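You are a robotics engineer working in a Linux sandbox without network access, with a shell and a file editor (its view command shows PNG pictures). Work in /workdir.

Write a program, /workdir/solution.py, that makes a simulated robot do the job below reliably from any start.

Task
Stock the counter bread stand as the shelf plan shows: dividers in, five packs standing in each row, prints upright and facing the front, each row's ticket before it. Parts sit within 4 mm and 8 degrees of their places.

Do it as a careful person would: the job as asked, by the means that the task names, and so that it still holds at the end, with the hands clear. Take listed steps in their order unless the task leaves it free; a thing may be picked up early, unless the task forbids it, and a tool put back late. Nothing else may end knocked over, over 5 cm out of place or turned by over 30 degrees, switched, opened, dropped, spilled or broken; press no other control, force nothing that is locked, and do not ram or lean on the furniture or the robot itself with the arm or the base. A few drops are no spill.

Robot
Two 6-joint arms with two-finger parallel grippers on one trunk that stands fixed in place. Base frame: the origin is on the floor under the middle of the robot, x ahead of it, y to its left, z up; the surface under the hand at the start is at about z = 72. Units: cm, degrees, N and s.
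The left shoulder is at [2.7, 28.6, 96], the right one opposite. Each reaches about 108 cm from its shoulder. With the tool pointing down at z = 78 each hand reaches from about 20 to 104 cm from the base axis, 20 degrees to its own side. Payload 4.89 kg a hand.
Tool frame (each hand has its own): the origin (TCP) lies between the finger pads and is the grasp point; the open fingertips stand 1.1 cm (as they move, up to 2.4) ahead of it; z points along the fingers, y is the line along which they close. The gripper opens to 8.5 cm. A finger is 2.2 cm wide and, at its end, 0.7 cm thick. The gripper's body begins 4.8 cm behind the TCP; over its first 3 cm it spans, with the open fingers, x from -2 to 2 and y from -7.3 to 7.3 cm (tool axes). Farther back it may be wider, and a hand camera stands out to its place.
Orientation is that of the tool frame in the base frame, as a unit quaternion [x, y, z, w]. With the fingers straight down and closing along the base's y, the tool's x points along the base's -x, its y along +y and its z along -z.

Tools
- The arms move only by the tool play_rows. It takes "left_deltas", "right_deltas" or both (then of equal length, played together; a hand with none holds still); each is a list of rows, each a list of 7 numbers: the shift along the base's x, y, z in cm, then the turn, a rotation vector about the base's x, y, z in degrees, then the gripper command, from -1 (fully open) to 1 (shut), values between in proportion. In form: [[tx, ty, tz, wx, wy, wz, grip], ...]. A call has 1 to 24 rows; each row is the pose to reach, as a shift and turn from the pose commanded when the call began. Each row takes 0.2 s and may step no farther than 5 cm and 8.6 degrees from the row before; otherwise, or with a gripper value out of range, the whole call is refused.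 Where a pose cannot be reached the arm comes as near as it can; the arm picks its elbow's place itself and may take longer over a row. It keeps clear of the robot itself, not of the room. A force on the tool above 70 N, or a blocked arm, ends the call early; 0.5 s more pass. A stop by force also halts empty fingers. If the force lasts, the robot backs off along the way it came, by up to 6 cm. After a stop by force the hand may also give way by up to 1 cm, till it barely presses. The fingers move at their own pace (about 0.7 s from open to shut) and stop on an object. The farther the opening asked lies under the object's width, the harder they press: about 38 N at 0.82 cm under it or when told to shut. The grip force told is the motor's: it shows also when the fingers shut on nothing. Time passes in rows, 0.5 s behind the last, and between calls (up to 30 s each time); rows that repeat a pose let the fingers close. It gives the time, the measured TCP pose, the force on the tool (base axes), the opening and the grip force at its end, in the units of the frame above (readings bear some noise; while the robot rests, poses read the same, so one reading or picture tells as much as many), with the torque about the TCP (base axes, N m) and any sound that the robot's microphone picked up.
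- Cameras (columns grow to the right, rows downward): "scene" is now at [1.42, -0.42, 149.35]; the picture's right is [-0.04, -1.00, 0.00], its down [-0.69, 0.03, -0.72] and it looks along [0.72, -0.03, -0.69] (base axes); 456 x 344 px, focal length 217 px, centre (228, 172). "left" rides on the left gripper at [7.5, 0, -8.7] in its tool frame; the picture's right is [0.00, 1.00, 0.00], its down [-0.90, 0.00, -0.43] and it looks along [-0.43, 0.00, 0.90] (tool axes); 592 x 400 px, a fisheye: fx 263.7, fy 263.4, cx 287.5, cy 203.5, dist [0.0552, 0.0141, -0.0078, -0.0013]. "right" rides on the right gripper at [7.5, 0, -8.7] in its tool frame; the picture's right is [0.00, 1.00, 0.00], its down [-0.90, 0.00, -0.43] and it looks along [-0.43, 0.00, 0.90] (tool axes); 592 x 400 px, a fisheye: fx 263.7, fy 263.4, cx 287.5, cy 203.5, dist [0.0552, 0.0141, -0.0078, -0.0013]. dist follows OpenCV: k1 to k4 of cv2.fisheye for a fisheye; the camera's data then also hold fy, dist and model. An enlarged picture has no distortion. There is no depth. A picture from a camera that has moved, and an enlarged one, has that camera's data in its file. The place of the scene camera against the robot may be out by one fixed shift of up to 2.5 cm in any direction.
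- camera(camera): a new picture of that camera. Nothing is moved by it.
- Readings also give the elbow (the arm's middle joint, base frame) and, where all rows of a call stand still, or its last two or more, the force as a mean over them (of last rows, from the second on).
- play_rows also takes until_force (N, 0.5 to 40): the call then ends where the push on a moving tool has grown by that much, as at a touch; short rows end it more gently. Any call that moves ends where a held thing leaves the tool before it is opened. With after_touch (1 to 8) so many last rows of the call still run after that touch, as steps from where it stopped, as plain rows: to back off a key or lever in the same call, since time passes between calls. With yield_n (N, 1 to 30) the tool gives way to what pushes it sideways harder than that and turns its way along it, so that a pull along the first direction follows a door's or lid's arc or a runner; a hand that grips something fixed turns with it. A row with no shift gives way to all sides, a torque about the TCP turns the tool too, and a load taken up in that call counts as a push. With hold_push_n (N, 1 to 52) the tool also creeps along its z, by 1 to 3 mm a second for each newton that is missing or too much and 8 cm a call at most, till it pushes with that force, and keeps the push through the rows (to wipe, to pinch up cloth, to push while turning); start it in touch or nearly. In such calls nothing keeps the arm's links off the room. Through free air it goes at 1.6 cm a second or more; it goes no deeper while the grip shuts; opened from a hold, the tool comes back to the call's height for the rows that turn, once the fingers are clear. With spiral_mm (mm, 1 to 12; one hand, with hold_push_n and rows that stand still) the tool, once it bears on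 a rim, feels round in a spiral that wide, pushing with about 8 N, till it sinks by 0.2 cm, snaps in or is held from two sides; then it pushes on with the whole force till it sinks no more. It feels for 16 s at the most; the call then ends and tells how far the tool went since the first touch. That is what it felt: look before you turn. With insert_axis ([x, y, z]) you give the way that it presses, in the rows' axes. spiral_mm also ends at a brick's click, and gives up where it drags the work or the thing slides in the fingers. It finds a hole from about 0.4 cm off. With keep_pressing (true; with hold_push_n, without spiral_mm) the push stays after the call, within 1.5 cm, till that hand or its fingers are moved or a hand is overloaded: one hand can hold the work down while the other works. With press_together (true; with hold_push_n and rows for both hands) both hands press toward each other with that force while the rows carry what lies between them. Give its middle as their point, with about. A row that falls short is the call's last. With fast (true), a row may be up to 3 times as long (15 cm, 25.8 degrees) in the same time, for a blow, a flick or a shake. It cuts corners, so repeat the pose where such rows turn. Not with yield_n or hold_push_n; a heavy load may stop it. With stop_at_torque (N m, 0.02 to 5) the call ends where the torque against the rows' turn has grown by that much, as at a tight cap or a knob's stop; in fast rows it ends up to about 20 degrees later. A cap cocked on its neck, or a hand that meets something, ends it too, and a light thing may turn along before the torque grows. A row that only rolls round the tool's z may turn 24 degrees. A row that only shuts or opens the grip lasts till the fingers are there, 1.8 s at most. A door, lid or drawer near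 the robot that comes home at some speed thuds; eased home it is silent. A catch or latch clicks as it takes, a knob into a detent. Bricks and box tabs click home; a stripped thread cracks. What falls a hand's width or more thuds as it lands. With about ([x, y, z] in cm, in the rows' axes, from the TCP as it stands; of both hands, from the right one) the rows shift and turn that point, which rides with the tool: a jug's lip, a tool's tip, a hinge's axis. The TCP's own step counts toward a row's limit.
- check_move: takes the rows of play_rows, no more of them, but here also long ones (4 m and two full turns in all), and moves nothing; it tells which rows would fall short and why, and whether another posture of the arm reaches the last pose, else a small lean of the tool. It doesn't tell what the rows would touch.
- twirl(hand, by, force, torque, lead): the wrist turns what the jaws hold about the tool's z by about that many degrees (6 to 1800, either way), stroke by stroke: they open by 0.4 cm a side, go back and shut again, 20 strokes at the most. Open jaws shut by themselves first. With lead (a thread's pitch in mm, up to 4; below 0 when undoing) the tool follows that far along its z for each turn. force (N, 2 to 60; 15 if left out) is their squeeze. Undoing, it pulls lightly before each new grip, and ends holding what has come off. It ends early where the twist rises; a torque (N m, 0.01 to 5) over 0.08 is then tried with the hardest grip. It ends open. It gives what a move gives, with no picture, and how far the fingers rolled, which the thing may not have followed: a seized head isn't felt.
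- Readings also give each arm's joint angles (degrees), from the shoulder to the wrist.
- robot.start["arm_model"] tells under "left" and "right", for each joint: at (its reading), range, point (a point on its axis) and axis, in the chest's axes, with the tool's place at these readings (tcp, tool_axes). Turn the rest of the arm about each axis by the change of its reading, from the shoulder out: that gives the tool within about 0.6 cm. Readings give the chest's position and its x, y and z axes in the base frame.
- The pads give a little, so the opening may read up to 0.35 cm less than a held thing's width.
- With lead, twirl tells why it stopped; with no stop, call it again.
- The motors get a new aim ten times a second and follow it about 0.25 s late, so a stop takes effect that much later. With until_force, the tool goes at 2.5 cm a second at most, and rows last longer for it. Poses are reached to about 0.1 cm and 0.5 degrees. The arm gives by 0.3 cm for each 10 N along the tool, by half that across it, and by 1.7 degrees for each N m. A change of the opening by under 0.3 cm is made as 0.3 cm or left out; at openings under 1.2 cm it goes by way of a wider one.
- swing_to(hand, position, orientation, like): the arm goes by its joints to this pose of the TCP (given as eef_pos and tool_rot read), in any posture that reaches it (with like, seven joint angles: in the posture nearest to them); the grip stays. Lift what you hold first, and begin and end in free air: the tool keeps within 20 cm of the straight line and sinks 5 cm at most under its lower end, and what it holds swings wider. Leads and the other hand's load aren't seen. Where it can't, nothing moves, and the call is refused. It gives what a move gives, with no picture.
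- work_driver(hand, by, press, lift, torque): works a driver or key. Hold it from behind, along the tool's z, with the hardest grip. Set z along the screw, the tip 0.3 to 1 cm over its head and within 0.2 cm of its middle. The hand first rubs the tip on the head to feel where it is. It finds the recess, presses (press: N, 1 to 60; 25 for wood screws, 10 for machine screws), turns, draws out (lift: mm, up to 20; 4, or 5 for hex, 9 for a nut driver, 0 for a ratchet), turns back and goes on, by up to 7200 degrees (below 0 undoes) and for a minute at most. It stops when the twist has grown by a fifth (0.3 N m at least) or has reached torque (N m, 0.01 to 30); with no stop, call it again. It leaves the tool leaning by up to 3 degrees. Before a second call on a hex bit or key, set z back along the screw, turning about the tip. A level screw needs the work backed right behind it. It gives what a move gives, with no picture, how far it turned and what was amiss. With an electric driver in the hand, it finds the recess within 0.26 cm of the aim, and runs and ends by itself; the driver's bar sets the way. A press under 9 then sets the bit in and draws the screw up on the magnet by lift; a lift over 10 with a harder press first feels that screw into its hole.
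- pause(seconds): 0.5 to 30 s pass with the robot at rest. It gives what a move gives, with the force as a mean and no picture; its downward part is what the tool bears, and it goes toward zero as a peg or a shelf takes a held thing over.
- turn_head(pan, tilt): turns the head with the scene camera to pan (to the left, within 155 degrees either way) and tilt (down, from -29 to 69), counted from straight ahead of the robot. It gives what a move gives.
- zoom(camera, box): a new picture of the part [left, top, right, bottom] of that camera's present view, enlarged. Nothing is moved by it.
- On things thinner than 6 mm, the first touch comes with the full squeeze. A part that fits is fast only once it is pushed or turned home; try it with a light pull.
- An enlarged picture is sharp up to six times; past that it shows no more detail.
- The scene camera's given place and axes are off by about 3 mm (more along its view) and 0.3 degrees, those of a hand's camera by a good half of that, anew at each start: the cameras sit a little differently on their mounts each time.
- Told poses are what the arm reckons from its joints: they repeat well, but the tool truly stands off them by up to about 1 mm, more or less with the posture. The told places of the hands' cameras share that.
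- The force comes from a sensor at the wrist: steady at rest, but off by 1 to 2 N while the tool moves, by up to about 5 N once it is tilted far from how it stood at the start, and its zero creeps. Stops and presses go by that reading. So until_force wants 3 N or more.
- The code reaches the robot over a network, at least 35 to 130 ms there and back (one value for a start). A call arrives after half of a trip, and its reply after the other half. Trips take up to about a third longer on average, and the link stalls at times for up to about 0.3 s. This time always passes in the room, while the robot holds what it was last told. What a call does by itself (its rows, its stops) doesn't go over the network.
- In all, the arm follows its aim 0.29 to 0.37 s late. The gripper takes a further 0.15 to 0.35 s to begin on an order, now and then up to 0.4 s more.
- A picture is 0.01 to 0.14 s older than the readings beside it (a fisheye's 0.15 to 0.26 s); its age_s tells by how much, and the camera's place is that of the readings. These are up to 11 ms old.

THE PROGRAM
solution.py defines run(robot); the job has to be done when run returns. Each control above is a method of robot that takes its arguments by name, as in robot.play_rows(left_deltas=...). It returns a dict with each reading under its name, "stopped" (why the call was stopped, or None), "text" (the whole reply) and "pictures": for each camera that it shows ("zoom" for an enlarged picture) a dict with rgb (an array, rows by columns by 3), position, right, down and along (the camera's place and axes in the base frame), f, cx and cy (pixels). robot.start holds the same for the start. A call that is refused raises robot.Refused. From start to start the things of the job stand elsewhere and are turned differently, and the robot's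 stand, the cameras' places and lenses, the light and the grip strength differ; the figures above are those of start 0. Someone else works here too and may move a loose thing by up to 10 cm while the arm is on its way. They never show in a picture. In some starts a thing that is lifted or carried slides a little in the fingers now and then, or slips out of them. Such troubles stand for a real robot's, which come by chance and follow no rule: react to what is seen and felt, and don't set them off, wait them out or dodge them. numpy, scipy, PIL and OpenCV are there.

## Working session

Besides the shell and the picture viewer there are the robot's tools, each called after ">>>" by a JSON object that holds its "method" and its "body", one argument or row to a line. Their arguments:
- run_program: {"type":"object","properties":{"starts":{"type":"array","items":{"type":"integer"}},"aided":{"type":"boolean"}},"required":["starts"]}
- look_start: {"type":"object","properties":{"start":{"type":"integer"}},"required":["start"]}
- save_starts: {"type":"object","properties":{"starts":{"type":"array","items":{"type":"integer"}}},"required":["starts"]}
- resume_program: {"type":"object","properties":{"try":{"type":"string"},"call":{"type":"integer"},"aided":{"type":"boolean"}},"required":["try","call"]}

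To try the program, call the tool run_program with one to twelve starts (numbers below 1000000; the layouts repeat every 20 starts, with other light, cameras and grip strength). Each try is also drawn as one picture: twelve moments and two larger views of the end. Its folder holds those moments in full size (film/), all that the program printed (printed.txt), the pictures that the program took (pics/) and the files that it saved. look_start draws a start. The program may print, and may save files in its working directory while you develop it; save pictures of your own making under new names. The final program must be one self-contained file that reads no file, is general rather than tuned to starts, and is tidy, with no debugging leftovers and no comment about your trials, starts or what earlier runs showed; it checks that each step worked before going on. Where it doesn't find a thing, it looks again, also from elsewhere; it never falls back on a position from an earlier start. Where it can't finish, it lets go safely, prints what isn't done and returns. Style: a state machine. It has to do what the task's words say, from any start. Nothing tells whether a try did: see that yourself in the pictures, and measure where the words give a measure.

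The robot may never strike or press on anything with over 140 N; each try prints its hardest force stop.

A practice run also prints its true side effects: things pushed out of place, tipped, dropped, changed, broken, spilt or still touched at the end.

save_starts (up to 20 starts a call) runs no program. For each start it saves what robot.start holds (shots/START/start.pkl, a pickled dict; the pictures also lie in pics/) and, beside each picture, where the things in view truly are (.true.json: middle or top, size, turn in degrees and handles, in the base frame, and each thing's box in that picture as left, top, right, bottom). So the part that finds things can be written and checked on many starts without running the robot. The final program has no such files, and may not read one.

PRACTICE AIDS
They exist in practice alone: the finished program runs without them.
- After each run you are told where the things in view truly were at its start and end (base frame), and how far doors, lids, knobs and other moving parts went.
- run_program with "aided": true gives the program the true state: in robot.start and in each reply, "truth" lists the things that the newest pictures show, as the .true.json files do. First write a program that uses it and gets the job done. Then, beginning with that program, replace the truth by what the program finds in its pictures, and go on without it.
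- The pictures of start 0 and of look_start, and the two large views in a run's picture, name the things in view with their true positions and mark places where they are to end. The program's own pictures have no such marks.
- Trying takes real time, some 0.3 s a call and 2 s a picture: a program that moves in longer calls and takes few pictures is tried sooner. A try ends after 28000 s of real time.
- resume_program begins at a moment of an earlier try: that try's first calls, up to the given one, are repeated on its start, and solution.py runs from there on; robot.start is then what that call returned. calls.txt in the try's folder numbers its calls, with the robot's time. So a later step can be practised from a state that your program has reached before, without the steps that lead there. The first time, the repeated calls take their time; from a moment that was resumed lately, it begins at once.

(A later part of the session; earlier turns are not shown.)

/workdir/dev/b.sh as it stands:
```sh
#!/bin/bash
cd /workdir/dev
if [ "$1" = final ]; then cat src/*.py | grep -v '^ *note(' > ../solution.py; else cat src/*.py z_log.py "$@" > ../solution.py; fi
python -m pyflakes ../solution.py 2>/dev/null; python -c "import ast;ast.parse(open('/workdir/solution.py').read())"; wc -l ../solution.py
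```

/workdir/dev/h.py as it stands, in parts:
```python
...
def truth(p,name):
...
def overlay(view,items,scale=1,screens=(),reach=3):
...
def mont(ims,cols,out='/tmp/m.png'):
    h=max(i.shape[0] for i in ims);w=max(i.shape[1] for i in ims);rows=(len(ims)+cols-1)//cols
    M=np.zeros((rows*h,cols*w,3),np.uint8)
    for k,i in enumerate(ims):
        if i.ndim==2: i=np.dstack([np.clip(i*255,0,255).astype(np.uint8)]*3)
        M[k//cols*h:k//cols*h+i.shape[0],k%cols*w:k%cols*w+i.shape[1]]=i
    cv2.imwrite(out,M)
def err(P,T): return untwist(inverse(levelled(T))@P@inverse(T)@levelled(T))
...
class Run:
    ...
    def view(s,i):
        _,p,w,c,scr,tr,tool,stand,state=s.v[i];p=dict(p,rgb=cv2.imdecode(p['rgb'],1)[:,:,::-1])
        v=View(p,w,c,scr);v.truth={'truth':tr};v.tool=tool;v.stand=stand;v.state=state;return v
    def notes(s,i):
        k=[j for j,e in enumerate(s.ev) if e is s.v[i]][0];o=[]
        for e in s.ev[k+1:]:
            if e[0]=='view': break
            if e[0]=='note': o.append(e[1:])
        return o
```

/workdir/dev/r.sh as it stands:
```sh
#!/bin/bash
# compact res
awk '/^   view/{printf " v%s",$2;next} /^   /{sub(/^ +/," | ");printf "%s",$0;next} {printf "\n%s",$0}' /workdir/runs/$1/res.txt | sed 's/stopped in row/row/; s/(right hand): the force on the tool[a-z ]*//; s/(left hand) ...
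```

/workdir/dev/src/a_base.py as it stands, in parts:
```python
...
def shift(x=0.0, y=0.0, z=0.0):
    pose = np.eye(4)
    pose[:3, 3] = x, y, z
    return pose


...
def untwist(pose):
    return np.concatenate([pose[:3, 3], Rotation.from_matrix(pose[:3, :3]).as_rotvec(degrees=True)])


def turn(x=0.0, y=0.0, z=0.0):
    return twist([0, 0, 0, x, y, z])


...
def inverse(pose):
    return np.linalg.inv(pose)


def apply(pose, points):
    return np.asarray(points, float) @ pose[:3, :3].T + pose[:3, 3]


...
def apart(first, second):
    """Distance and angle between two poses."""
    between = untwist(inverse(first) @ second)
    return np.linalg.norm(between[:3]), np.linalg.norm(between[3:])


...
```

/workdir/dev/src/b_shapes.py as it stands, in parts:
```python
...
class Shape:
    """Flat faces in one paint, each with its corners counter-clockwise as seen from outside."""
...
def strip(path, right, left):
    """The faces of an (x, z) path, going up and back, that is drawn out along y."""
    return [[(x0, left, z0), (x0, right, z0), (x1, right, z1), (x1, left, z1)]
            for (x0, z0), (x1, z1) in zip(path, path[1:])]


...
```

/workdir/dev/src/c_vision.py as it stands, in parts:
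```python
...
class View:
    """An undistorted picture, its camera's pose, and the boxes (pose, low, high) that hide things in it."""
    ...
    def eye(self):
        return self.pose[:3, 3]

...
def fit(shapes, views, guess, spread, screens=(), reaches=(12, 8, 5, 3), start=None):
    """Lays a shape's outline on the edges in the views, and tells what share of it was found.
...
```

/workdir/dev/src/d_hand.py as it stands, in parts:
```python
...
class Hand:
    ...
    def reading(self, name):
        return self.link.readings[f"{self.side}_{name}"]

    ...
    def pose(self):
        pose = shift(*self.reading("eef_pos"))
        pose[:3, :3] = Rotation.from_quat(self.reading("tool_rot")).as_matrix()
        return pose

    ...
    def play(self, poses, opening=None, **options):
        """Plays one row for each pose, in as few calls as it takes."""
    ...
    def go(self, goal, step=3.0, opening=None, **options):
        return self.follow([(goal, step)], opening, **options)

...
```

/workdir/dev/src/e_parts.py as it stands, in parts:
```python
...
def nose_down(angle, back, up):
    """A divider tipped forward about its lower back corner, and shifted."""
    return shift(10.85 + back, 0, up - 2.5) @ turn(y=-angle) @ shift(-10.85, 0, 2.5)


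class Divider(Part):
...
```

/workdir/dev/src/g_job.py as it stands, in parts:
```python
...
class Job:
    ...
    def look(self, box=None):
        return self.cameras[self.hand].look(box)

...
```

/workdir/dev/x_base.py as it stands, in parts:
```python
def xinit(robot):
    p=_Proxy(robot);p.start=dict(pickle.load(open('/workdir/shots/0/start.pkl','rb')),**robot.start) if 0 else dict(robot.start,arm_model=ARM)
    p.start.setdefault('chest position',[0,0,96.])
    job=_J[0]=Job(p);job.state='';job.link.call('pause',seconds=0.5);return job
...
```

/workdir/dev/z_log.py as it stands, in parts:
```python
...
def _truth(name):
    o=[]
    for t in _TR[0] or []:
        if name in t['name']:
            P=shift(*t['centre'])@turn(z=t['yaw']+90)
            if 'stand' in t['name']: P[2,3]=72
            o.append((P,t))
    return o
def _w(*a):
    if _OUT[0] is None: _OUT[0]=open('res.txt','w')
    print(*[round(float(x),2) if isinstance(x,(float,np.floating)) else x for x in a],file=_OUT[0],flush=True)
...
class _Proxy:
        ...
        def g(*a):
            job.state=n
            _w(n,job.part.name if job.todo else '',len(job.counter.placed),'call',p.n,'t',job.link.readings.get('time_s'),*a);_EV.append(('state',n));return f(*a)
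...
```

```bash
cd /workdir/dev; cat h.py; cat t12.py; cat v.py; cat p.py; cat c.py; cat x_base.py x1.py; ls ../runs
```

```text
# dev harness
import pickle,glob,time,sys,os
for _f in sorted(glob.glob('/workdir/dev/src/*.py')): exec(compile(open(_f).read(),_f,'exec'))
note=lambda *a:None
np.set_printoptions(suppress=True,linewidth=220,precision=2)
ST=(1,3,4,8,10,11)
def wp(picture):
    pixels = cv2.GaussianBlur(picture["rgb"], (0, 0), 2).reshape(-1, 3)
    low, high = np.percentile(pixels.min(1), [75, 95])
    return np.median(pixels[(pixels.min(1) >= low) & (pixels.min(1) <= high)], axis=0)
def load(s): return pickle.load(open(f'/workdir/runs/009_start{s}/log.pkl','rb'))
def truth(p,name):
    o=[]
    for t in p['truth']:
        if name in t['name']:
            P=shift(*t['centre'])@turn(z=t['yaw']+90)
            if 'stand' in t['name']: P[2,3]=72
            if 'pack' in t['name']: P=P@turn(y=90-t['tilt'])
            o.append(P)
    return o
def overlay(view,items,scale=1,screens=(),reach=3):
    im=np.clip(view.colour*200,0,255).astype(np.uint8)[:,:,::-1].copy()
    im=cv2.resize(im,None,fx=scale,fy=scale,interpolation=cv2.INTER_CUBIC)
    Q=lambda q:tuple(np.round(16*((q+.5)*scale-.5)).astype(int).tolist())
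    for shape,pose in items:
        a,b=shape.contour(apply(inverse(pose),view.eye))
        for u,v in zip(view.project(apply(pose,a)),view.project(apply(pose,b))): cv2.line(im,Q(u),Q(v),(0,0,255),1,cv2.LINE_AA,4)
        for e in Outline(shape,pose,view,reach,screens).edges: cv2.circle(im,Q(e),14,(0,255,255),-1,cv2.LINE_AA,4)
    return im
def mont(ims,cols,out='/tmp/m.png'):
    h=max(i.shape[0] for i in ims);w=max(i.shape[1] for i in ims);rows=(len(ims)+cols-1)//cols
    M=np.zeros((rows*h,cols*w,3),np.uint8)
    for k,i in enumerate(ims):
        if i.ndim==2: i=np.dstack([np.clip(i*255,0,255).astype(np.uint8)]*3)
        M[k//cols*h:k//cols*h+i.shape[0],k%cols*w:k%cols*w+i.shape[1]]=i
    cv2.imwrite(out,M)
def err(P,T): return untwist(inverse(levelled(T))@P@inverse(T)@levelled(T))
def old(run):
    L=pickle.load(open(f'/workdir/runs/{run}/log.pkl','rb'))
    for p in L:
        if 'tcp' in p:
            T=shift(*p['tcp']);T[:3,:3]=Rotation.from_quat(p['q']).as_matrix();p['tool']=T
    return L
def resid(v,items,k=10,screens=(),reach=5):
    im=overlay(v,[])
    for sh,P in items:
        o=Outline(sh,P,v,reach,screens)
        for e,n,r in zip(o.edges,o.normals,o.misses(P)): cv2.line(im,tuple(e.round().astype(int).tolist()),tuple((e-k*r*n).round().astype(int).tolist()),(0,0,255) if r<0 else (0,255,0))
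    return im
PADSCR=[(turn(z=a),(-3,4.85,-2.3),(3,9,0.85)) for a in (0,180)]
def padcal(L,idx,side):
    w=wp(L[idx[1]]);comp=dict(L[idx[0]]);comp['rgb']=np.max([L[i]['rgb'] for i in idx],0)
    v=View(comp,w,np.eye(4));m=twist(np.mean([untwist(inverse(L[i]['hands'][side][0])@View(L[i],w,np.eye(4)).pose) for i in idx],0));v.pose=m
    v.screens=[(turn(z=a),(-3,4.85,-5),(3,9,0.85)) for a in (0,180)]+[(np.eye(4),(-1.3,-9,-2.7),(0,9,-2.3))]
    f=fit([OPEN_PADS],[v],np.eye(4),[.2,.2,.2,.2,.2,.2],reaches=(16,8,5,3))
    return w,inverse(m)@inverse(f.pose)@m
def calviews(s):
    L=load(s);C={'left':padcal(L,(6,7,8),'left'),'right':padcal(L,(12,13,14),'right'),'scene':(wp(L[4]),np.eye(4))}
    for p in L: p['view']=View(p,*C[p['cam']],gripper_boxes(*p['hands'][p['cam']]) if p['cam']!='scene' else ())
    return L
def modelfit(build,x0,sig,obs,rounds=4,reaches=(8,5,3)):
    """obs: (view, guess, spread, screens)"""
    x=np.array(x0,float);n=len(x)
    for rd in range(rounds):
        sh=build(x);D=[build(x+0.01*e) for e in np.eye(n)]
        A=np.diag(1/np.array(sig)**2);b=(x-x0)/np.array(sig)**2;out=[];rms=[]
        for v,G,sp,scr in obs:
            f=fit(sh,[v],G,sp,scr,reaches);out.append(f);J=[];R=[];piv=levelled(G);rest=inverse(piv)@G;off=untwist(inverse(piv)@f.pose@inverse(rest))
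            for k,s in enumerate(sh):
                o=Outline(s,f.pose,v,4,scr)
                if not len(o.points): continue
                d=s.ends-s.starts;t=np.clip(((o.points[:,None]-s.starts)*d).sum(2)/((d*d).sum(1)+1e-12),0,1)
                e=np.linalg.norm(s.starts+t[...,None]*d-o.points[:,None],axis=2).argmin(1);t=t[np.arange(len(e)),e][:,None]
                r=o.misses(f.pose);cols=[(o.misses(piv@twist(off+0.01*a)@rest)-r)/.01 for a in np.eye(6)]
                for dd in D:
                    o.points=dd[k].starts[e]*(1-t)+dd[k].ends[e]*t;cols.append((o.misses(f.pose)-r)/.01)
                J.append(np.column_stack(cols));R.append(r)
            if not J: continue
            J=np.vstack(J);R=np.concatenate(R);W=J.T/(1+R**2)/4;H=W@J;g=W@R;sp=np.maximum(sp,1e-3)
            H[:6,:6]+=np.diag(sp**-2.);g[:6]+=off/sp**2;K=H[6:,:6]@np.linalg.inv(H[:6,:6])
            A+=H[6:,6:]-K@H[:6,6:];b+=g[6:]-K@g[:6];rms.append(np.median(abs(R)))
        x-=np.linalg.solve(A,b);print(rd,x,'med',np.mean(rms).round(2),'share',np.mean([f.share for f in out]).round(2))
    print('sd',np.sqrt(np.diag(np.linalg.inv(A))))
    return x,out
def scenecal(L):
    T=truth(L[6],'stand')[0];S=fit([STAND,SLOTS],[L[i]['view'] for i in (6,7,8,12,13,14)],T,[.5,.5,0,0,0,1]).pose
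    V=[L[i]['view'] for i in range(1,6)]
    f=fit([STAND],V,slide(STAND,V[0],S,4).pose,[1.5,1.5,1.5,0,0,.3],reaches=(16,10,5,3))
    for i in range(6): L[i]['view'].pose=S@inverse(f.pose)@L[i]['view'].pose
    return S,f
def mosaic(L):
    ref=L[4]['view'];v=View(L[4],np.ones(3),np.eye(4));v.pose=ref.pose;v.centre=ref.centre+[450,220];v.size=np.array([1400,620])
    g=np.stack(np.meshgrid(np.arange(1400),np.arange(620)),-1);v.colour=np.zeros((620,1400,3),np.float32)
    for i in (0,1,2,5,3,4):
        u=L[i]['view'];q=(g-v.centre)/v.focal*u.focal+u.centre;ok=np.all((q>1)&(q<u.size-2),-1);v.colour[ok]=sample(u.colour,q)[ok]
    return v
class Run:
    def __init__(s,name):
        s.ev=pickle.load(open(glob.glob(f'/workdir/runs/{name}/log.pkl')[0],'rb'));s.v=[e for e in s.ev if e[0]=='view'];s.calls={e[1]:e[3] for e in s.ev if e[0]=='call'}
    def view(s,i):
        _,p,w,c,scr,tr,tool,stand,state=s.v[i];p=dict(p,rgb=cv2.imdecode(p['rgb'],1)[:,:,::-1])
        v=View(p,w,c,scr);v.truth={'truth':tr};v.tool=tool;v.stand=stand;v.state=state;return v
    def notes(s,i):
        k=[j for j,e in enumerate(s.ev) if e is s.v[i]][0];o=[]
        for e in s.ev[k+1:]:
            if e[0]=='view': break
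            if e[0]=='note': o.append(e[1:])
        return o
exec(open('/workdir/dev/h.py').read())
D=Divider()
for r in sorted(glob.glob('/workdir/runs/01[235]_start*')):
    R=Run(os.path.basename(r));prev=None
    for i,e in enumerate(R.v):
        if e[8]=='align' and R.v[i-1][8]!='align' and R.notes(i)[-1][1][0]=='divider':
            v=R.view(i);G=v.tool@inverse(D.grips[0].pose);T=min(truth(v.truth,'divider'),key=lambda t:apart(t,G)[0]);o=[]
            for w in (0.15,0.16):
                f=fit([Shape("white edge", strip([(-10.8, 2.5), (10.8, 2.5)], -w, w))],[v],G,[.15,.05,1,0,.3,.4],reaches=(24,12,6,4));o+=[err(f.pose,T)[[0,2]],round(f.share,2)]
            print(r[14:],i,err(G,T)[[0,2]],*o)
exec(open('/workdir/dev/h.py').read())
R=Run(sys.argv[1]);sc=float(sys.argv[2]);ims=[]
for i in map(int,sys.argv[3:]):
    v=R.view(i);it=[]
    for tag,a in R.notes(i):
        if tag=='stand': it.append((STAND,a[1]))
        if tag=='part':
            n=a[0].split();P=Divider() if n[0]=='divider' else {'pack':Pack,'ticket':Ticket}[n[1]](n[0]);it+=[(s,a[2]) for s in P.shapes]
    im=overlay(v,it if not os.environ.get('RAW') else [],sc);cv2.putText(im,f'{i} {v.state}',(5,20),0,.6,(255,0,255),2);ims.append(im)
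mont(ims,min(len(ims),int(os.environ.get('C',3))))
# per-pack table: align err | standing | leaned
import re,sys,glob
import numpy as np
for d in sorted(glob.glob(f'/workdir/runs/{sys.argv[1]}')):
    print('==',d[14:],end='');st=None
    for l in open(d+'/res.txt'):
        if l[0]!=' ':
            w=l.split();st=w[0]
            if st=='align' and w[2]=='pack': print('\n',w[1][0]+w[3],end=' ')
        m=re.match(r' +part \w+ pack (\S+) at \[(.*?)\] roll,lean \[(.*?)\] yaw (\S+) (?:err \[(.*?)\] dyaw (\S+) truetilt (\S+))?',l)
        if m and st in('align','verify'):
            at=np.array(m[2].split(),float);rl=np.array(m[3].split(),float);e=' '.join('%5.2f'%float(x) for x in m[5].split()[:3 if st=='align' else 1]) if m[5] else ' '*(17 if st=='align' else 5)
            t='%3d'%(90-int(m[7])) if m[5] else '   '
            print('|',m[1].ljust(4),*(['X%5.2f Y%6.2f'%tuple(at[:2])] if st=='verify' else []),'e',e,'L%5.1f/%s'%(rl[1],t),end=' ')
    print()
exec(open('/workdir/dev/h.py').read())
R=Run(sys.argv[1]);name=sys.argv[2];side=sys.argv[3]
for n in range(int(sys.argv[4]),int(sys.argv[5])+1):
    c=R.calls.get(n)
    if not c or 'truth' not in c or side+'_eef_pos' not in c: continue
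    st=truth(c,'stand')
    if not st: print(n,'no stand');continue
    S=st[0]
    print(n,c['time_s'],apply(inverse(S),c[side+'_eef_pos']),'F',c[side+'_wrist_force'],'T',c[side+'_ft_torque'],'o',c[side+'_opening'],c[side+'_grasp_force'],*[(apply(inverse(S),t['centre']).round(1).tolist(),t['yaw'],t['tilt'],t['foot_top_z']) for t in c['truth'] if name in t['name'] and np.linalg.norm(np.array(t['centre'])-c[side+'_eef_pos'])<float(os.environ.get('D',20))],(c['stopped'] or '')[:int(os.environ.get('S',20))])

def xinit(robot):
    p=_Proxy(robot);p.start=dict(pickle.load(open('/workdir/shots/0/start.pkl','rb')),**robot.start) if 0 else dict(robot.start,arm_model=ARM)
    p.start.setdefault('chest position',[0,0,96.])
    job=_J[0]=Job(p);job.state='';job.link.call('pause',seconds=0.5);return job
ARM={'left': {'at': [13.89, 16.06, 0.0, 81.83, 97.89, 89.97, 13.9], 'range': [[-170.0, 170.0], [-95.0, 112.0], [0.0, 0.0], [2.0, 164.0], [-66.0, 273.0], [-170.0, 170.0], [-175.0, 175.0]], 'point': [[6.0, 42.0, 0.0], [2.69, 28.6, 0.0], [2.69, 28.6, 0.0], [17.25, 38.5, 40.84], [54.94, 29.18, 35.46], [51.89, 16.85, 35.46], [61.6, 14.44, 25.46]], 'axis': [[0.0, 0.0, -1.0], [0.2401, 0.9708, 0.0], [0.0, 0.0, 0.0], [0.2401, 0.9708, 0.0], [-0.2401, -0.9708, 0.0], [0.9708, -0.2401, -0.0001], [0.0002, 0.0005, 1.0]], 'slides': [False, False, False, False, False, False, False], 'tcp': [61.59, 14.44, 11.25], 'tool_axes': [[-1.0, -0.0002, 0.0002], [-0.0002, 1.0, -0.0005], [-0.0002, -0.0005, -1.0]]}, 'right': {'at': [-7.39, 7.69, 0.0, 106.34, 114.01, 90.01, -7.38], 'range': [[-170.0, 170.0], [-95.0, 112.0], [0.0, 0.0], [2.0, 164.0], [-66.0, 273.0], [-170.0, 170.0], [-175.0, 175.0]], 'point': [[6.0, -42.0, 0.0], [7.77, -28.31, 0.0], [7.77, -28.31, 0.0], [11.73, -42.04, 42.12], [47.24, -46.64, 26.15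], [48.87, -34.05, 26.15], [58.78, -35.33, 16.15]], 'axis': [[0.0, 0.0, 1.0], [0.1286, 0.9917, 0.0], [0.0, 0.0, 0.0], [0.1286, 0.9917, 0.0], [-0.1286, -0.9917, 0.0], [-0.9917, 0.1286, 0.0004], [-0.0004, -0.0001, -1.0]], 'slides': [False, False, False, False, False, False, False], 'tcp': [58.78, -35.34, 1.95], 'tool_axes': [[-1.0, 0.0001, 0.0004], [0.0001, 1.0, -0.0001], [-0.0004, -0.0001, -1.0]]}}
def run(robot):
    job=xinit(robot);h=job.hands[1];h.asked=3.25;S=_truth('stand')[0][0]
    def pk():
        P,t=min(_truth('soft roll pack'),key=lambda t:apart(t[0],h.pose)[0]);return (inverse(S)@P)[:3,3],heading(inverse(S)@P),round(t['foot_top_z'][1]-t['foot_top_z'][0],1)
    G=Pack.grips[0].pose
    at=lambda y,z,yaw:S@shift(0,y,z+3.3)@turn(z=yaw-2)@turn(y=-3)@G
    h.go(at(0.08,9,20));h.go(at(0.08,5.3,20),.5);_w(pk())
    for yaw in (25,15,0,-15,-25):
        h.go(at(0.08,5.3,yaw),.5)
        for sg in (1,-1):
            h0=pk()[2];o=[]
            for y in np.arange(0.1,1.3,0.08):
                h.go(at(0.08+sg*y,5.3,yaw),.5);q=pk();o.append('%.2f:%.1f/%d'%((inverse(S)@h.pose)[1,3],q[2],q[1]))
                if abs(q[2]-h0)>0.15 or abs(h.force[1])>4: break
            _w(yaw,sg,h0,*o[-3:],pk(),h.force)
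            h.go(at(0.08,5.3,yaw),.5)
002_start1
003_start7
004_start12
005_start12
006_start12
007_start12
008_start7
009_start1
009_start10
009_start11
009_start3
009_start4
009_start8
010_start12
010_start7
011_start12
011_start7
012_start12
012_start7
013_start1
013_start12
013_start7
013_start8
014_start12
015_start1
015_start12
015_start7
015_start8
```

```bash
cd /workdir/dev; sed -i "s/R.notes(i)\[-1\]\[1\]\[0\]=='divider'/len(R.notes(i))>1 and R.notes(i)[1][0]=='part' and R.notes(i)[1][1][0]=='divider'/" t12.py; python t12.py; ./r.sh 015_start7 | tail -32 | cut -c1-330
```

```text
012_start12 6 [ 0.07 -0.04] [ 0.11 -0.13] 0.9 [ 0.08 -0.2 ] 0.88
012_start12 17 [0.11 0.  ] [ 0.17 -0.31] 0.87 [ 0.14 -0.38] 0.9
012_start7 6 [ 0.01 -0.06] [ 0.07 -0.14] 0.86 [ 0.04 -0.21] 0.87
012_start7 9 [-0.03  0.29] [ 0.05 -0.12] 0.87 [ 0.02 -0.19] 0.84
013_start1 6 [-0.1   0.06] [0.08 0.82] 0.82 [0.08 0.72] 0.79
013_start1 9 [0.11 0.62] [ 0.19 -0.03] 0.71 [ 0.17 -0.1 ] 0.71
013_start12 6 [ 0.16 -0.05] [ 0.2  -0.15] 0.92 [ 0.17 -0.22] 0.89
013_start12 9 [ 0.13 -0.08] [ 0.17 -0.22] 0.92 [ 0.15 -0.29] 0.91
013_start7 6 [0.04 0.39] [ 0.12 -0.07] 0.8 [ 0.09 -0.15] 0.85
013_start7 10 [-0.02  0.02] [ 0.05 -0.18] 0.9 [ 0.03 -0.25] 0.88
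013_start8 6 [ 0.13 -0.01] [ 0.18 -0.19] 0.81 [ 0.16 -0.26] 0.81
013_start8 9 [0.22 0.03] [ 0.26 -0.06] 0.8 [ 0.23 -0.14] 0.81
015_start1 6 [-0.26  0.  ] [-0.27  1.31] 0.78 [-0.26  1.11] 0.78
015_start1 9 [0.1  0.01] [ 0.15 -0.08] 0.73 [ 0.12 -0.15] 0.76
015_start12 6 [ 0.03 -0.03] [ 0.08 -0.26] 0.95 [ 0.05 -0.33] 0.92
015_start12 9 [ 0.03 -0.14] [ 0.09 -0.32] 0.93 [ 0.06 -0.4 ] 0.9
015_start7 6 [-0.06  0.03] [ 0.02 -0.25] 0.85 [-0.   -0.32] 0.85
015_start7 10 [-0.01  2.41] [-0.01  1.87] 0.72 [-0.01  1.59] 0.74
015_start8 6 [ 0.2  -0.03] [ 0.24 -0.19] 0.81 [ 0.22 -0.27] 0.82
015_start8 9 [0.18 0.05] [ 0.22 -0.08] 0.82 [ 0.2  -0.15] 0.81
choose divider 1 call 42 t 78.8
find divider 1 call 42 t 78.8 v8
approach divider 1 call 44 t 82.9 | leg right [0. 0. 0.] [ 1.9 -6.3 4.9] v9 | part divider 1.0 at [ 1.66 -47.95 3.3 ] roll,lean [-0. 0.] yaw 23.3 err [ 0.07 0.08 -0. ] dyaw -0.0 truetilt 0
grasp divider 1 call 46 t 85.7
carry divider 1 call 49 t 92.6
align divider 1 call 51 t 98.9 v10 | stand 0.83 [-0.02 -0.04 0.05 -0.37] | part divider 0.68 at [ 1.92 -0.01 14.4 ] roll,lean [0.3 0. ] yaw 0.1 err [-0.01 0.04 2.4 ] dyaw -0.2 truetilt 0
insert divider 1 call 52 t 98.9 | STOP call 54 row 6 ([71.39, -15.21, 84.28], [0.3, -0.1, 0.0]) | in [-0.91 0.06 5.14] [ 0.3 -0.1 0. ]
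align divider 1 call 55 t 105.5 v11 | stand 0.9 [-0.03 -0.05 -0.01 -0.38] | part divider 0.66 at [ 1.15 -6.28 12.65] roll,lean [ 0.1 -4.4] yaw -0.2 err [-0.16 -0. 2.45] dyaw -0.5 truetilt 3
insert divider 1 call 56 t 105.5 | STOP call 58 row 11 ([71.27, -15.25, 82.89], [0.4, -0.2, 0.7]) | in [-1. 0.03 3.74] [ 0.4 -0.2 0.7]
align divider 1 call 59 t 112.7 v12 | stand 0.89 [ 0.02 -0.08 -0. -0.4 ] | part divider 0.77 at [ 1.39 -6.31 12.65] roll,lean [ 0. -4.3] yaw 0.2 err [ 0.73 -0.02 2.65] dyaw -0.2 truetilt 6
insert divider 1 call 60 t 112.7 | STOP call 63 row 3 ([70.91, -15.02, 82.91], [0.4, -0.4, 1.2]) | wall -0.69 [ 0.4 -0.4 1.2] | STOP call 64 stopped in row 5 (right hand): the force on the tool changed ([70.8, -14.97, 82.94], [-0.4, -0.2, 0.6]) | in [-1.09 0.29 3.75] [-0.4 -0.2 0.6]
align divider 1 call 65 t 122.8 v13 | stand 0.89 [ 0.01 -0.06 -0.01 -0.37] | part divider 0.75 at [ 1.03 -6.09 12.62] roll,lean [ 0.1 -5.9] yaw -0.4 err [0.67 0.05 2.62] dyaw 0.2 truetilt 6
insert divider 1 call 66 t 122.8 | STOP call 68 row 11 ([70.97, -15.4, 82.94], [0.0, -0.4, 1.1]) | in [-0.98 -0.15 3.75] [ 0. -0.4 1.1]
align divider 1 call 69 t 129.7 v14 | stand 0.9 [-0. -0.08 0. -0.39] | part divider 0.75 at [ 1.16 -6.48 12.65] roll,lean [ 0.2 -3.9] yaw 0.6 err [0.76 0.02 2.65] dyaw -0.8 truetilt 7
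insert divider 1 call 70 t 129.7 | STOP call 72 row 12 ([70.92, -15.17, 82.92], [-0.4, -0.7, 1.4]) | in [-0.97 0.07 3.72] [-0.4 -0.7 1.4]
align divider 1 call 73 t 136.9 v15 | stand 0.88 [ 0.01 -0.06 0. -0.37] | part divider 0.8 at [ 1.08 -6.3 12.62] roll,lean [-0.3 -4.3] yaw 0.1 err [0.71 0.03 2.62] dyaw -0.3 truetilt 6
insert divider 1 call 74 t 136.9 | STOP call 76 row 11 ([70.91, -15.2, 82.91], [-0.3, -0.2, 0.8]) | in [-0.98 0.05 3.71] [-0.3 -0.2 0.8]
align divider 1 call 77 t 143.8 v16 | stand 0.89 [ 0.03 -0.07 -0. -0.39] | part divider 0.77 at [ 1.07 -6.27 12.62] roll,lean [-0.3 -3.9] yaw 0.2 err [0.72 0.05 2.62] dyaw -0.2 truetilt 6
insert divider 1 call 78 t 143.8 | STOP call 80 row 12 ([70.91, -14.99, 82.92], [-0.3, -0.1, 1.2]) | in [-0.99 0.29 3.71] [-0.3 -0.1 1.2]
align divider 1 call 81 t 151.0 v17 | stand 0.9 [ 0.01 -0.06 -0.01 -0.39] | part divider 0.77 at [ 1.05 -6.07 12.61] roll,lean [-0.3 -4. ] yaw -0.4 err [0.69 0.06 2.61] dyaw 0.2 truetilt 6
insert divider 1 call 82 t 151.0 | STOP call 84 row 3 ([70.49, -15.36, 85.4], [-1.9, 0.1, 0.3]) | in [-1.4 -0.06 6.18] [-1.9 0.1 0.3]
align divider 1 call 85 t 155.8 v18 | stand 0.9 [ 0.02 -0.05 0.01 -0.39] | part divider 0.77 at [ 0.7 -6.44 12.65] roll,lean [ 0.2 -3.2] yaw 0.1 err [0.73 0.12 2.55] dyaw -0.3 truetilt 5
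insert divider 1 call 86 t 155.8 | STOP call 88 row 4 ([70.48, -15.17, 85.24], [-0.2, -0.3, -0.7]) | in [-1.39 0.12 6. ] [-0.2 -0.3 -0.7]
give_up divider 1 call 88 t 159.3 the divider does not go in v19
END divider (1.9 6.2 4.9 y0 t0) (-30.9 -44.9 27.3 y3 t0)
END soft roll pack (-9.4 -32.3 3.7 y4 t75) (-4.2 -31.8 3.7 y6 t76) (0.9 -31.2 3.7 y6 t75) (6.1 -30.7 3.7 y4 t75) (11.2 -30.2 3.7 y4 t75)
END milk roll pack (-8.8 46.0 3.7 y-4 t76) (-3.7 45.6 3.7 y-4 t75) (1.5 45.1 3.7 y-4 t76) (6.7 44.7 3.7 y-4 t76) (11.8 44.4 3.7 y-6 t74)
END bean roll pack (-9.9 33.5 3.7 y-4 t76)
END soft roll ticket (19.5 -39.9 3.0 y6 t0)
END milk roll ticket (17.6 -24.8 3.0 y6 t0)
END bean roll ticket
real 198.2
```

```bash
cd /workdir/dev; cat > t13.py <<'E'
exec(open('/workdir/dev/h.py').read())
ims=[]
for r,i in (('013_start1',6),('015_start1',6),('015_start7',6),('015_start7',10)):
    v=Run(r).view(i);ims.append(overlay(v,[])[:,150:440])
mont(ims,4)
E
python t13.py
```

```text
(no output)
```

View /tmp/m.png

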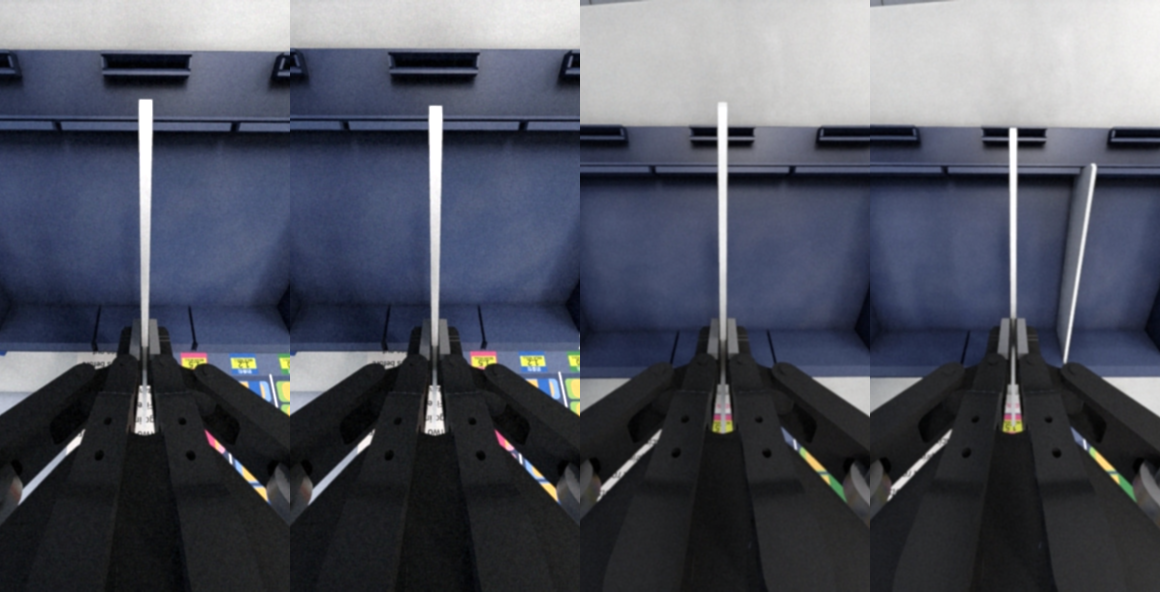

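```bash
cd /workdir/dev; cat > t12.py <<'E'
exec(open('/workdir/dev/h.py').read())
D=Divider()
_t=tint
def tint(p,c): return -_t('dark',c) if p=='light' else _t(p,c)
for r in sorted(glob.glob('/workdir/runs/01[235]_start*')):
    R=Run(os.path.basename(r));prev=None
    for i,e in enumerate(R.v):
        if e[8]=='align' and R.v[i-1][8]!='align' and len(R.notes(i))>1 and R.notes(i)[1][0]=='part' and R.notes(i)[1][1][0]=='divider':
            v=R.view(i);G=min((v.tool@inverse(g.pose) for g in D.grips[:4]),key=lambda G:-G[2,2]);T=min(truth(v.truth,'divider'),key=lambda t:apart(t,G)[0]);o=[]
            for pa,w,sx,re in (('light',0.15,.15,(8,5,3,3)),('light',0.15,3,(8,5,3,3)),('white face',0.15,.15,(24,12,6,4)),('light',0.15,.15,(24,12,6,4))):
                f=fit([Shape(pa, strip([(-10.8, 2.5), (10.8, 2.5)], -w, w))],[v],G,[sx,.05,2,0,.2,.4],reaches=re);o+=[err(f.pose,T)[[0,2]],round(f.share,2)]
            print(r[14:],i,err(G,T)[[0,2]],*o)
E
python t12.py
```

```text
012_start12 6 [ 0.07 -0.04] [0.07 0.3 ] 0.69 [0.09 0.3 ] 0.69 [ 0.1  -0.14] 0.81 [0.07 0.3 ] 0.66
012_start12 17 [0.11 0.  ] [0.11 0.25] 0.67 [0.11 0.25] 0.67 [ 0.15 -0.34] 0.83 [0.11 0.28] 0.67
012_start7 6 [ 0.01 -0.06] [0.02 0.47] 0.76 [0.04 0.47] 0.76 [0.01 0.57] 0.58 [0.01 0.44] 0.78
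012_start7 9 [-0.03  0.29] [-0.03  0.56] 0.7 [-0.02  0.56] 0.7 [-0.03  0.68] 0.63 [-0.03  0.51] 0.7
013_start1 6 [-0.07  0.06] [-0.07  0.34] 0.65 [0.09 0.34] 0.65 [0.06 0.18] 0.5 [0.07 0.2 ] 0.66
013_start1 9 [0.11 0.62] [0.11 0.56] 0.67 [0.1  0.57] 0.67 [ 0.17 -0.11] 0.61 [0.11 0.59] 0.7
013_start12 6 [ 0.16 -0.05] [0.16 0.25] 0.72 [0.15 0.26] 0.72 [ 0.2  -0.16] 0.84 [0.16 0.29] 0.71
013_start12 9 [ 0.13 -0.08] [0.13 0.22] 0.67 [0.3  0.28] 0.69 [ 0.17 -0.23] 0.81 [0.13 0.24] 0.7
013_start7 6 [0.04 0.39] [0.04 0.62] 0.79 [0.06 0.63] 0.79 [ 0.09 -0.14] 0.68 [ 0.1  -0.13] 0.75
013_start7 10 [-0.02  0.02] [-0.02  0.51] 0.76 [0.19 0.56] 0.78 [ 0.04 -0.21] 0.73 [-0.02  0.48] 0.77
013_start8 6 [ 0.13 -0.01] [0.13 0.26] 0.71 [0.19 0.26] 0.73 [ 0.18 -0.21] 0.72 [0.13 0.27] 0.74
013_start8 9 [0.22 0.03] [0.22 0.31] 0.73 [0.23 0.31] 0.73 [ 0.25 -0.08] 0.69 [0.22 0.33] 0.75
015_start1 6 [-0.22  0.01] [-0.26  0.32] 0.63 [-0.27  0.27] 0.63 [-0.02  0.03] 0.5 [-0.25  0.36] 0.65
015_start1 9 [0.1  0.01] [ 0.17 -0.04] 0.73 [0.35 0.41] 0.73 [ 0.15 -0.09] 0.62 [ 0.14 -0.1 ] 0.73
015_start12 6 [ 0.03 -0.03] [0.03 0.27] 0.68 [0.16 0.33] 0.69 [ 0.07 -0.28] 0.87 [0.03 0.29] 0.69
015_start12 9 [ 0.03 -0.14] [0.03 0.18] 0.72 [0.11 0.2 ] 0.71 [ 0.07 -0.35] 0.82 [0.03 0.2 ] 0.72
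015_start7 6 [-0.06  0.03] [-0.06  0.47] 0.69 [-0.05  0.47] 0.69 [ 0.01 -0.29] 0.71 [-0.06  0.47] 0.71
015_start7 10 [-0.01  2.41] [-0.01  1.39] 0.64 [0.18 1.44] 0.66 [-0.01  1.62] 0.62 [-0.01  1.55] 0.64
015_start8 6 [ 0.2  -0.03] [0.2  0.22] 0.71 [0.22 0.22] 0.71 [ 0.23 -0.22] 0.71 [0.2  0.21] 0.76
015_start8 9 [0.18 0.05] [0.18 0.34] 0.74 [0.19 0.35] 0.74 [ 0.22 -0.1 ] 0.66 [0.18 0.36] 0.71
```

```bash
cd /workdir/dev; cat > x1.py <<'E'
def run(robot):
    job=xinit(robot);h=job.hands[1];h.asked=0;S=_truth('stand')[0][0]@turn(z=-0.37)
    def dv():
        P,t=min(_truth('divider'),key=lambda t:apart(t[0],h.pose)[0]);return (inverse(S)@P)[:3,3],t['tilt'],t['foot_top_z'],(inverse(h.pose)@P)[:3,3]
    G=Divider.grips[0].pose
    at=lambda o:S@shift(1.9,-6.33,4.9)@o@G
    def rep(tag,r=None): _w(tag,r,untwist(inverse(at(np.eye(4))@inverse(G))@h.pose@inverse(G)),h.force,h.reading('ft_torque'),dv())
    rep('start')
    for lift,tq,st in ((2.4,0.1,0.4),(2.4,0.06,0.6),(0,0.1,0.4)):
        rep('hi',h.go(at(nose_down(0,-0.7,9))))
        rep('low',h.go(at(nose_down(0,-0.7,4.8+lift)),0.3,until_force=3))
        rep('turn',h.play([at(nose_down(a,-0.7,4.8+lift)) for a in np.arange(1,25)*st],stop_at_torque=tq))
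        _w(job.link.readings['text'][:300])
E
./b.sh x_base.py x1.py
```

```text
1304 ../solution.py
```

>>> {"method": "resume_program", "body": {
  "try": "015_start7",
  "call": 51,
  "aided": true
}}

```text
start 7: the program ran to its end; ended at 134 s after 10 calls; force stops 0; side effects: row divider is still touched; picture: runs/016_start7/film.png
truly, at the start (base frame, cm): counter bread stand middle [70.8, -8.8, 76.0], turned -93.0 degrees; row divider middle [68.4, -53.5, 75.3], turned -70.0 degrees; row divider middle [69.6, -56.9, 75.3], turned -70.0 degrees; fresh soft roll pack middle [59.9, -40.7, 75.7], turned -88.0 degrees; fresh soft roll pack middle [65.1, -40.4, 75.7], turned -87.0 degrees; fresh soft roll pack middle [70.3, -40.1, 75.7], turned -87.0 degrees; fresh soft roll pack middle [75.5, -39.9, 75.7], turned -88.0 degrees; fresh soft roll pack middle [80.6, -39.6, 75.7], turned -88.0 degrees; soft roll ticket middle [88.4, -49.8, 75.0], turned -86.0 degrees; fresh milk roll pack middle [64.6, 37.5, 75.7], turned -98.0 degrees; fresh milk roll pack middle [69.7, 36.8, 75.7], turned -98.0 degrees; fresh milk roll pack middle [74.9, 36.1, 75.7], turned -98.0 degrees; fresh milk roll pack middle [80.0, 35.4, 75.7], turned -98.0 degrees; fresh milk roll pack middle [85.1, 34.8, 75.7], turned -99.0 degrees; milk roll ticket middle [87.3, -34.6, 75.0], turned -86.0 degrees; fresh bean roll pack middle [62.9, 25.1, 75.7], turned -98.0 degrees
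truly, at the end (base frame, cm): counter bread stand middle [70.8, -8.8, 76.0], turned -93.0 degrees; row divider middle [73.0, -2.7, 76.9], turned -93.0 degrees; row divider middle [71.2, -15.2, 78.0], turned -93.0 degrees; fresh soft roll pack middle [59.9, -40.7, 75.7], turned -88.0 degrees; fresh soft roll pack middle [65.1, -40.4, 75.7], turned -87.0 degrees; fresh soft roll pack middle [70.3, -40.1, 75.7], turned -87.0 degrees; fresh soft roll pack middle [75.5, -39.9, 75.7], turned -88.0 degrees; fresh soft roll pack middle [80.6, -39.6, 75.7], turned -88.0 degrees; soft roll ticket middle [88.4, -49.8, 75.0], turned -86.0 degrees; fresh milk roll pack middle [64.6, 37.5, 75.7], turned -98.0 degrees; fresh milk roll pack middle [69.7, 36.8, 75.7], turned -98.0 degrees; fresh milk roll pack middle [74.9, 36.1, 75.7], turned -98.0 degrees; fresh milk roll pack middle [80.0, 35.4, 75.7], turned -98.0 degrees; fresh milk roll pack middle [85.1, 34.8, 75.7], turned -99.0 degrees; milk roll ticket middle [87.3, -34.6, 75.0], turned -86.0 degrees; fresh bean roll pack middle [62.9, 25.1, 75.7], turned -98.0 degrees
```

```bash
cat /workdir/runs/016*/res.txt
```

```text
start None [-0.03  6.24  9.54  0.45  0.13  0.28] [-0.3  0.   0.2] [-0.01, -0.05, 0.0] (array([ 1.91, -0.09, 12.  ]), 0, [81.4, 86.5], array([-0.04, -0.02,  4.67]))
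hi None [-0.62 -0.01  8.98 -0.33 -0.35 -0.18] [-0.1 -0.3  0. ] [0.02, 0.0, 0.0] (array([ 1.27, -6.34, 11.4 ]), 1, [80.9, 85.9], array([0.02, 0.02, 4.71]))
low None [-0.72  0.04  7.16 -0.01  0.23 -0.07] [-0.5 -0.2 -0.2] [0.01, -0.08, 0.01] (array([ 1.17, -6.34,  9.6 ]), 0, [79.0, 84.2], array([-0.  , -0.05,  4.69]))
turn None [-0.92 -0.01  5.39 -0.06 -9.76  0.03] [ 1.2 -0.4  0.5] [0.03, -0.13, 0.0] (array([ 1.37, -6.33,  7.8 ]), 9, [75.6, 84.0], array([0.03, 0.01, 4.74]))
time_s: 111.9
left_eef_pos: [38.02, 52.07, 104.03]
left_tool_rot: [-0.001, 1.0, 0.0, -0.002]
left_wrist_force: [0.8, 0.8, 0.2]
left_ft_torque: [-0.12, 0.11, 0.0]
left_opening: 8.52
left_grasp_force: 0.0
left_joint angles: [-40.9, -24.8, 0.0, 124.1, 99.1, 90.1, -40.8]
left_elbow: [-6.99, 29.79, 134.5
hi None [-0.73  0.01  8.98  0.46 -0.1  -0.07] [ 0.  -0.5 -0.5] [0.05, -0.01, -0.01] (array([ 1.17, -6.24, 11.4 ]), 1, [80.9, 85.9], array([0.  , 0.06, 4.71]))
low None [-0.73 -0.02  7.24 -0.23 -0.12 -0.07] [-0.3 -0.1  0.5] [-0.01, -0.05, 0.01] (array([ 1.17, -6.34,  9.7 ]), 1, [79.2, 84.2], array([-0.  ,  0.02,  4.67]))
turn None [ -0.89   0.03   4.46  -0.16 -14.25   0.02] [ 1.1 -0.2  1.2] [0.01, 0.0, -0.02] (array([ 1.47, -6.32,  6.9 ]), 11, [74.3, 83.4], array([ 0.16, -0.02,  4.73]))
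time_s: 122.3
left_eef_pos: [38.02, 52.07, 104.03]
left_tool_rot: [-0.001, 1.0, 0.0, -0.002]
left_wrist_force: [0.4, 0.8, 0.3]
left_ft_torque: [-0.12, 0.06, -0.01]
left_opening: 8.52
left_grasp_force: 0.0
left_joint angles: [-40.9, -24.8, 0.0, 124.1, 99.1, 90.1, -40.8]
left_elbow: [-6.99, 29.79, 134
hi None [-0.75  0.03  8.95  0.22  0.24  0.05] [ 0.  -0.5 -0.5] [0.06, -0.01, 0.0] (array([ 1.08, -6.35, 11.4 ]), 2, [80.5, 86.2], array([ 0.07, -0.05,  4.68]))
low None [-0.75 -0.06  4.81 -0.23 -0.12  0.05] [-0.7 -0.3 -0.2] [0.04, -0.08, 0.02] (array([ 1.08, -6.35,  7.2 ]), 2, [76.4, 82.0], array([0.08, 0.05, 4.74]))
   STOP call 10 stopped in row 16 (right hand): the torque grew by the amoun ([71.22, -15.13, 82.92], [-0.1, 0.0, 1.2])
turn stopped in row 16 (right hand): the torque grew by the amount asked; the commanded pose is now the measured one [-0.88  0.03  3.81 -0.05 -5.97  0.04] [-0.1  0.   1.2] [0.03, -0.02, 0.0] (array([ 0.78, -6.37,  6.  ]), 6, [74.4, 81.7], array([ 0.53, -0.07,  4.89]))
time_s: 133.7
left_eef_pos: [38.01, 52.07, 104.04]
left_tool_rot: [-0.001, 1.0, 0.0, -0.002]
left_wrist_force: [0.3, 0.9, 0.0]
left_ft_torque: [-0.13, 0.06, -0.01]
left_opening: 8.52
left_grasp_force: 0.0
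left_joint angles: [-40.9, -24.8, 0.0, 124.1, 99.1, 90.1, -40.8]
left_elbow: [-6.99, 29.79, 134
```

```bash
cd /workdir/dev; grep -n "^align" ../runs/015_start12/res.txt | tail -3;  grep -n "^align" ../runs/015_start1/res.txt | head -3; cat > x1.py <<'E'
def run(robot):
    job=xinit(robot);S=_truth('stand')[0][0];job.counter.stand=S
    job.hand=h=max(job.hands,key=lambda h:h.pose[0,3])
    View.__init__=_view
    v=job.scene.look(apply(shift(*h.pose[:3,3]),[(-11,-6,-8),(11,6,2)]))
    cv2.imwrite('end.png',np.clip(v.colour[:,:,::-1]*200,0,255).astype(np.uint8))
    pickle.dump(_EV,open('log.pkl','wb'))
E
./b.sh x_base.py x1.py
```

```text
394:align green ticket 17 call 368 t 784.0
401:align green ticket 17 call 372 t 790.4
408:align green ticket 17 call 376 t 796.9
17:align divider 0 call 33 t 55.2
36:align divider 1 call 49 t 94.1
57:align green pack 2 call 69 t 146.0
1298 ../solution.py
```

>>> {"method": "resume_program", "body": {
  "try": "015_start7",
  "call": 51,
  "aided": true
}}

```text
start 7: the program ran to its end; ended at 100 s after 3 calls; force stops 0; side effects: row divider is still touched; picture: runs/017_start7/film.png
truly, at the start (base frame, cm): counter bread stand middle [70.8, -8.8, 76.0], turned -93.0 degrees; row divider middle [68.4, -53.5, 75.3], turned -70.0 degrees; row divider middle [69.6, -56.9, 75.3], turned -70.0 degrees; fresh soft roll pack middle [59.9, -40.7, 75.7], turned -88.0 degrees; fresh soft roll pack middle [65.1, -40.4, 75.7], turned -87.0 degrees; fresh soft roll pack middle [70.3, -40.1, 75.7], turned -87.0 degrees; fresh soft roll pack middle [75.5, -39.9, 75.7], turned -88.0 degrees; fresh soft roll pack middle [80.6, -39.6, 75.7], turned -88.0 degrees; soft roll ticket middle [88.4, -49.8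, 75.0], turned -86.0 degrees; fresh milk roll pack middle [64.6, 37.5, 75.7], turned -98.0 degrees; fresh milk roll pack middle [69.7, 36.8, 75.7], turned -98.0 degrees; fresh milk roll pack middle [74.9, 36.1, 75.7], turned -98.0 degrees; fresh milk roll pack middle [80.0, 35.4, 75.7], turned -98.0 degrees; fresh milk roll pack middle [85.1, 34.8, 75.7], turned -99.0 degrees; milk roll ticket middle [87.3, -34.6, 75.0], turned -86.0 degrees; fresh bean roll pack middle [62.9, 25.1, 75.7], turned -98.0 degrees
truly, at the end (base frame, cm): counter bread stand middle [70.8, -8.8, 76.0], turned -93.0 degrees; row divider middle [73.0, -2.7, 76.9], turned -93.0 degrees; row divider middle [72.7, -9.0, 84.0], turned -93.0 degrees; fresh soft roll pack middle [59.9, -40.7, 75.7], turned -88.0 degrees; fresh soft roll pack middle [65.1, -40.4, 75.7], turned -87.0 degrees; fresh soft roll pack middle [70.3, -40.1, 75.7], turned -87.0 degrees; fresh soft roll pack middle [75.5, -39.9, 75.7], turned -88.0 degrees; fresh soft roll pack middle [80.6, -39.6, 75.7], turned -88.0 degrees; soft roll ticket middle [88.4, -49.8, 75.0], turned -86.0 degrees; fresh milk roll pack middle [64.6, 37.5, 75.7], turned -98.0 degrees; fresh milk roll pack middle [69.7, 36.8, 75.7], turned -98.0 degrees; fresh milk roll pack middle [74.9, 36.1, 75.7], turned -98.0 degrees; fresh milk roll pack middle [80.0, 35.4, 75.7], turned -98.0 degrees; fresh milk roll pack middle [85.1, 34.8, 75.7], turned -99.0 degrees; milk roll ticket middle [87.3, -34.6, 75.0], turned -86.0 degrees; fresh bean roll pack middle [62.9, 25.1, 75.7], turned -98.0 degrees
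```

>>> {"method": "resume_program", "body": {
  "try": "015_start12",
  "call": 368,
  "aided": true
}}

```text
start 12: the program ran to its end; ended at 785 s after 3 calls; force stops 0; side effects: row soft ticket is still touched; picture: runs/018_start12/film.png
truly, at the start (base frame, cm): counter bread stand middle [76.5, 1.0, 76.0], turned -90.0 degrees; row divider middle [71.3, -41.3, 75.3], turned -108.0 degrees; row divider middle [70.2, -44.8, 75.3], turned -108.0 degrees; fresh soft roll pack middle [58.0, -26.3, 75.7], turned -96.0 degrees; fresh soft roll pack middle [63.2, -26.9, 75.7], turned -96.0 degrees; fresh soft roll pack middle [68.4, -27.4, 75.7], turned -96.0 degrees; fresh soft roll pack middle [73.5, -27.9, 75.7], turned -96.0 degrees; fresh soft roll pack middle [78.6, -28.4, 75.7], turned -97.0 degrees; soft roll ticket middle [86.6, -42.1, 75.0], turned -96.0 degrees; fresh milk roll pack middle [65.0, 42.2, 75.7], turned -72.0 degrees; fresh milk roll pack middle [69.9, 43.8, 75.7], turned -72.0 degrees; fresh milk roll pack middle [74.9, 45.4, 75.7], turned -72.0 degrees; fresh milk roll pack middle [79.8, 47.1, 75.7], turned -72.0 degrees; fresh milk roll pack middle [84.6, 48.7, 75.7], turned -72.0 degrees; milk roll ticket middle [88.2, -27.0, 75.0], turned -96.0 degrees; fresh bean roll pack middle [68.9, 30.3, 75.7], turned -72.0 degrees
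truly, at the end (base frame, cm): counter bread stand middle [76.5, 1.0, 76.0], turned -90.0 degrees; row divider middle [78.3, 7.3, 76.9], turned -90.0 degrees; row divider middle [78.4, -5.3, 76.9], turned -90.0 degrees; fresh soft roll pack middle [85.1, 13.5, 77.7], turned -89.0 degrees; fresh soft roll pack middle [81.5, 13.6, 77.7], turned -88.0 degrees; fresh soft roll pack middle [77.9, 13.7, 77.7], turned -89.0 degrees; fresh soft roll pack middle [74.2, 13.5, 77.7], turned -88.0 degrees; fresh soft roll pack middle [70.6, 13.6, 77.7], turned -88.0 degrees; soft roll ticket middle [64.2, 13.3, 78.8], turned -90.0 degrees; fresh milk roll pack middle [85.1, 1.0, 77.7], turned -89.0 degrees; fresh milk roll pack middle [81.5, 1.0, 77.7], turned -88.0 degrees; fresh milk roll pack middle [77.8, 0.9, 77.7], turned -87.0 degrees; fresh milk roll pack middle [74.2, 0.9, 77.7], turned -88.0 degrees; fresh milk roll pack middle [70.6, 1.0, 77.7], turned -88.0 degrees; milk roll ticket middle [88.2, -27.0, 75.0], turned -96.0 degrees; fresh bean roll pack middle [85.1, -11.7, 77.7], turned -89.0 degrees
```

```bash
cd /workdir/dev; python -c "
exec(open('h.py').read())
mont([cv2.imread(f) for f in sorted(glob.glob('../runs/01[78]*/end.png'))],2)"
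```

```text
(no output)
```

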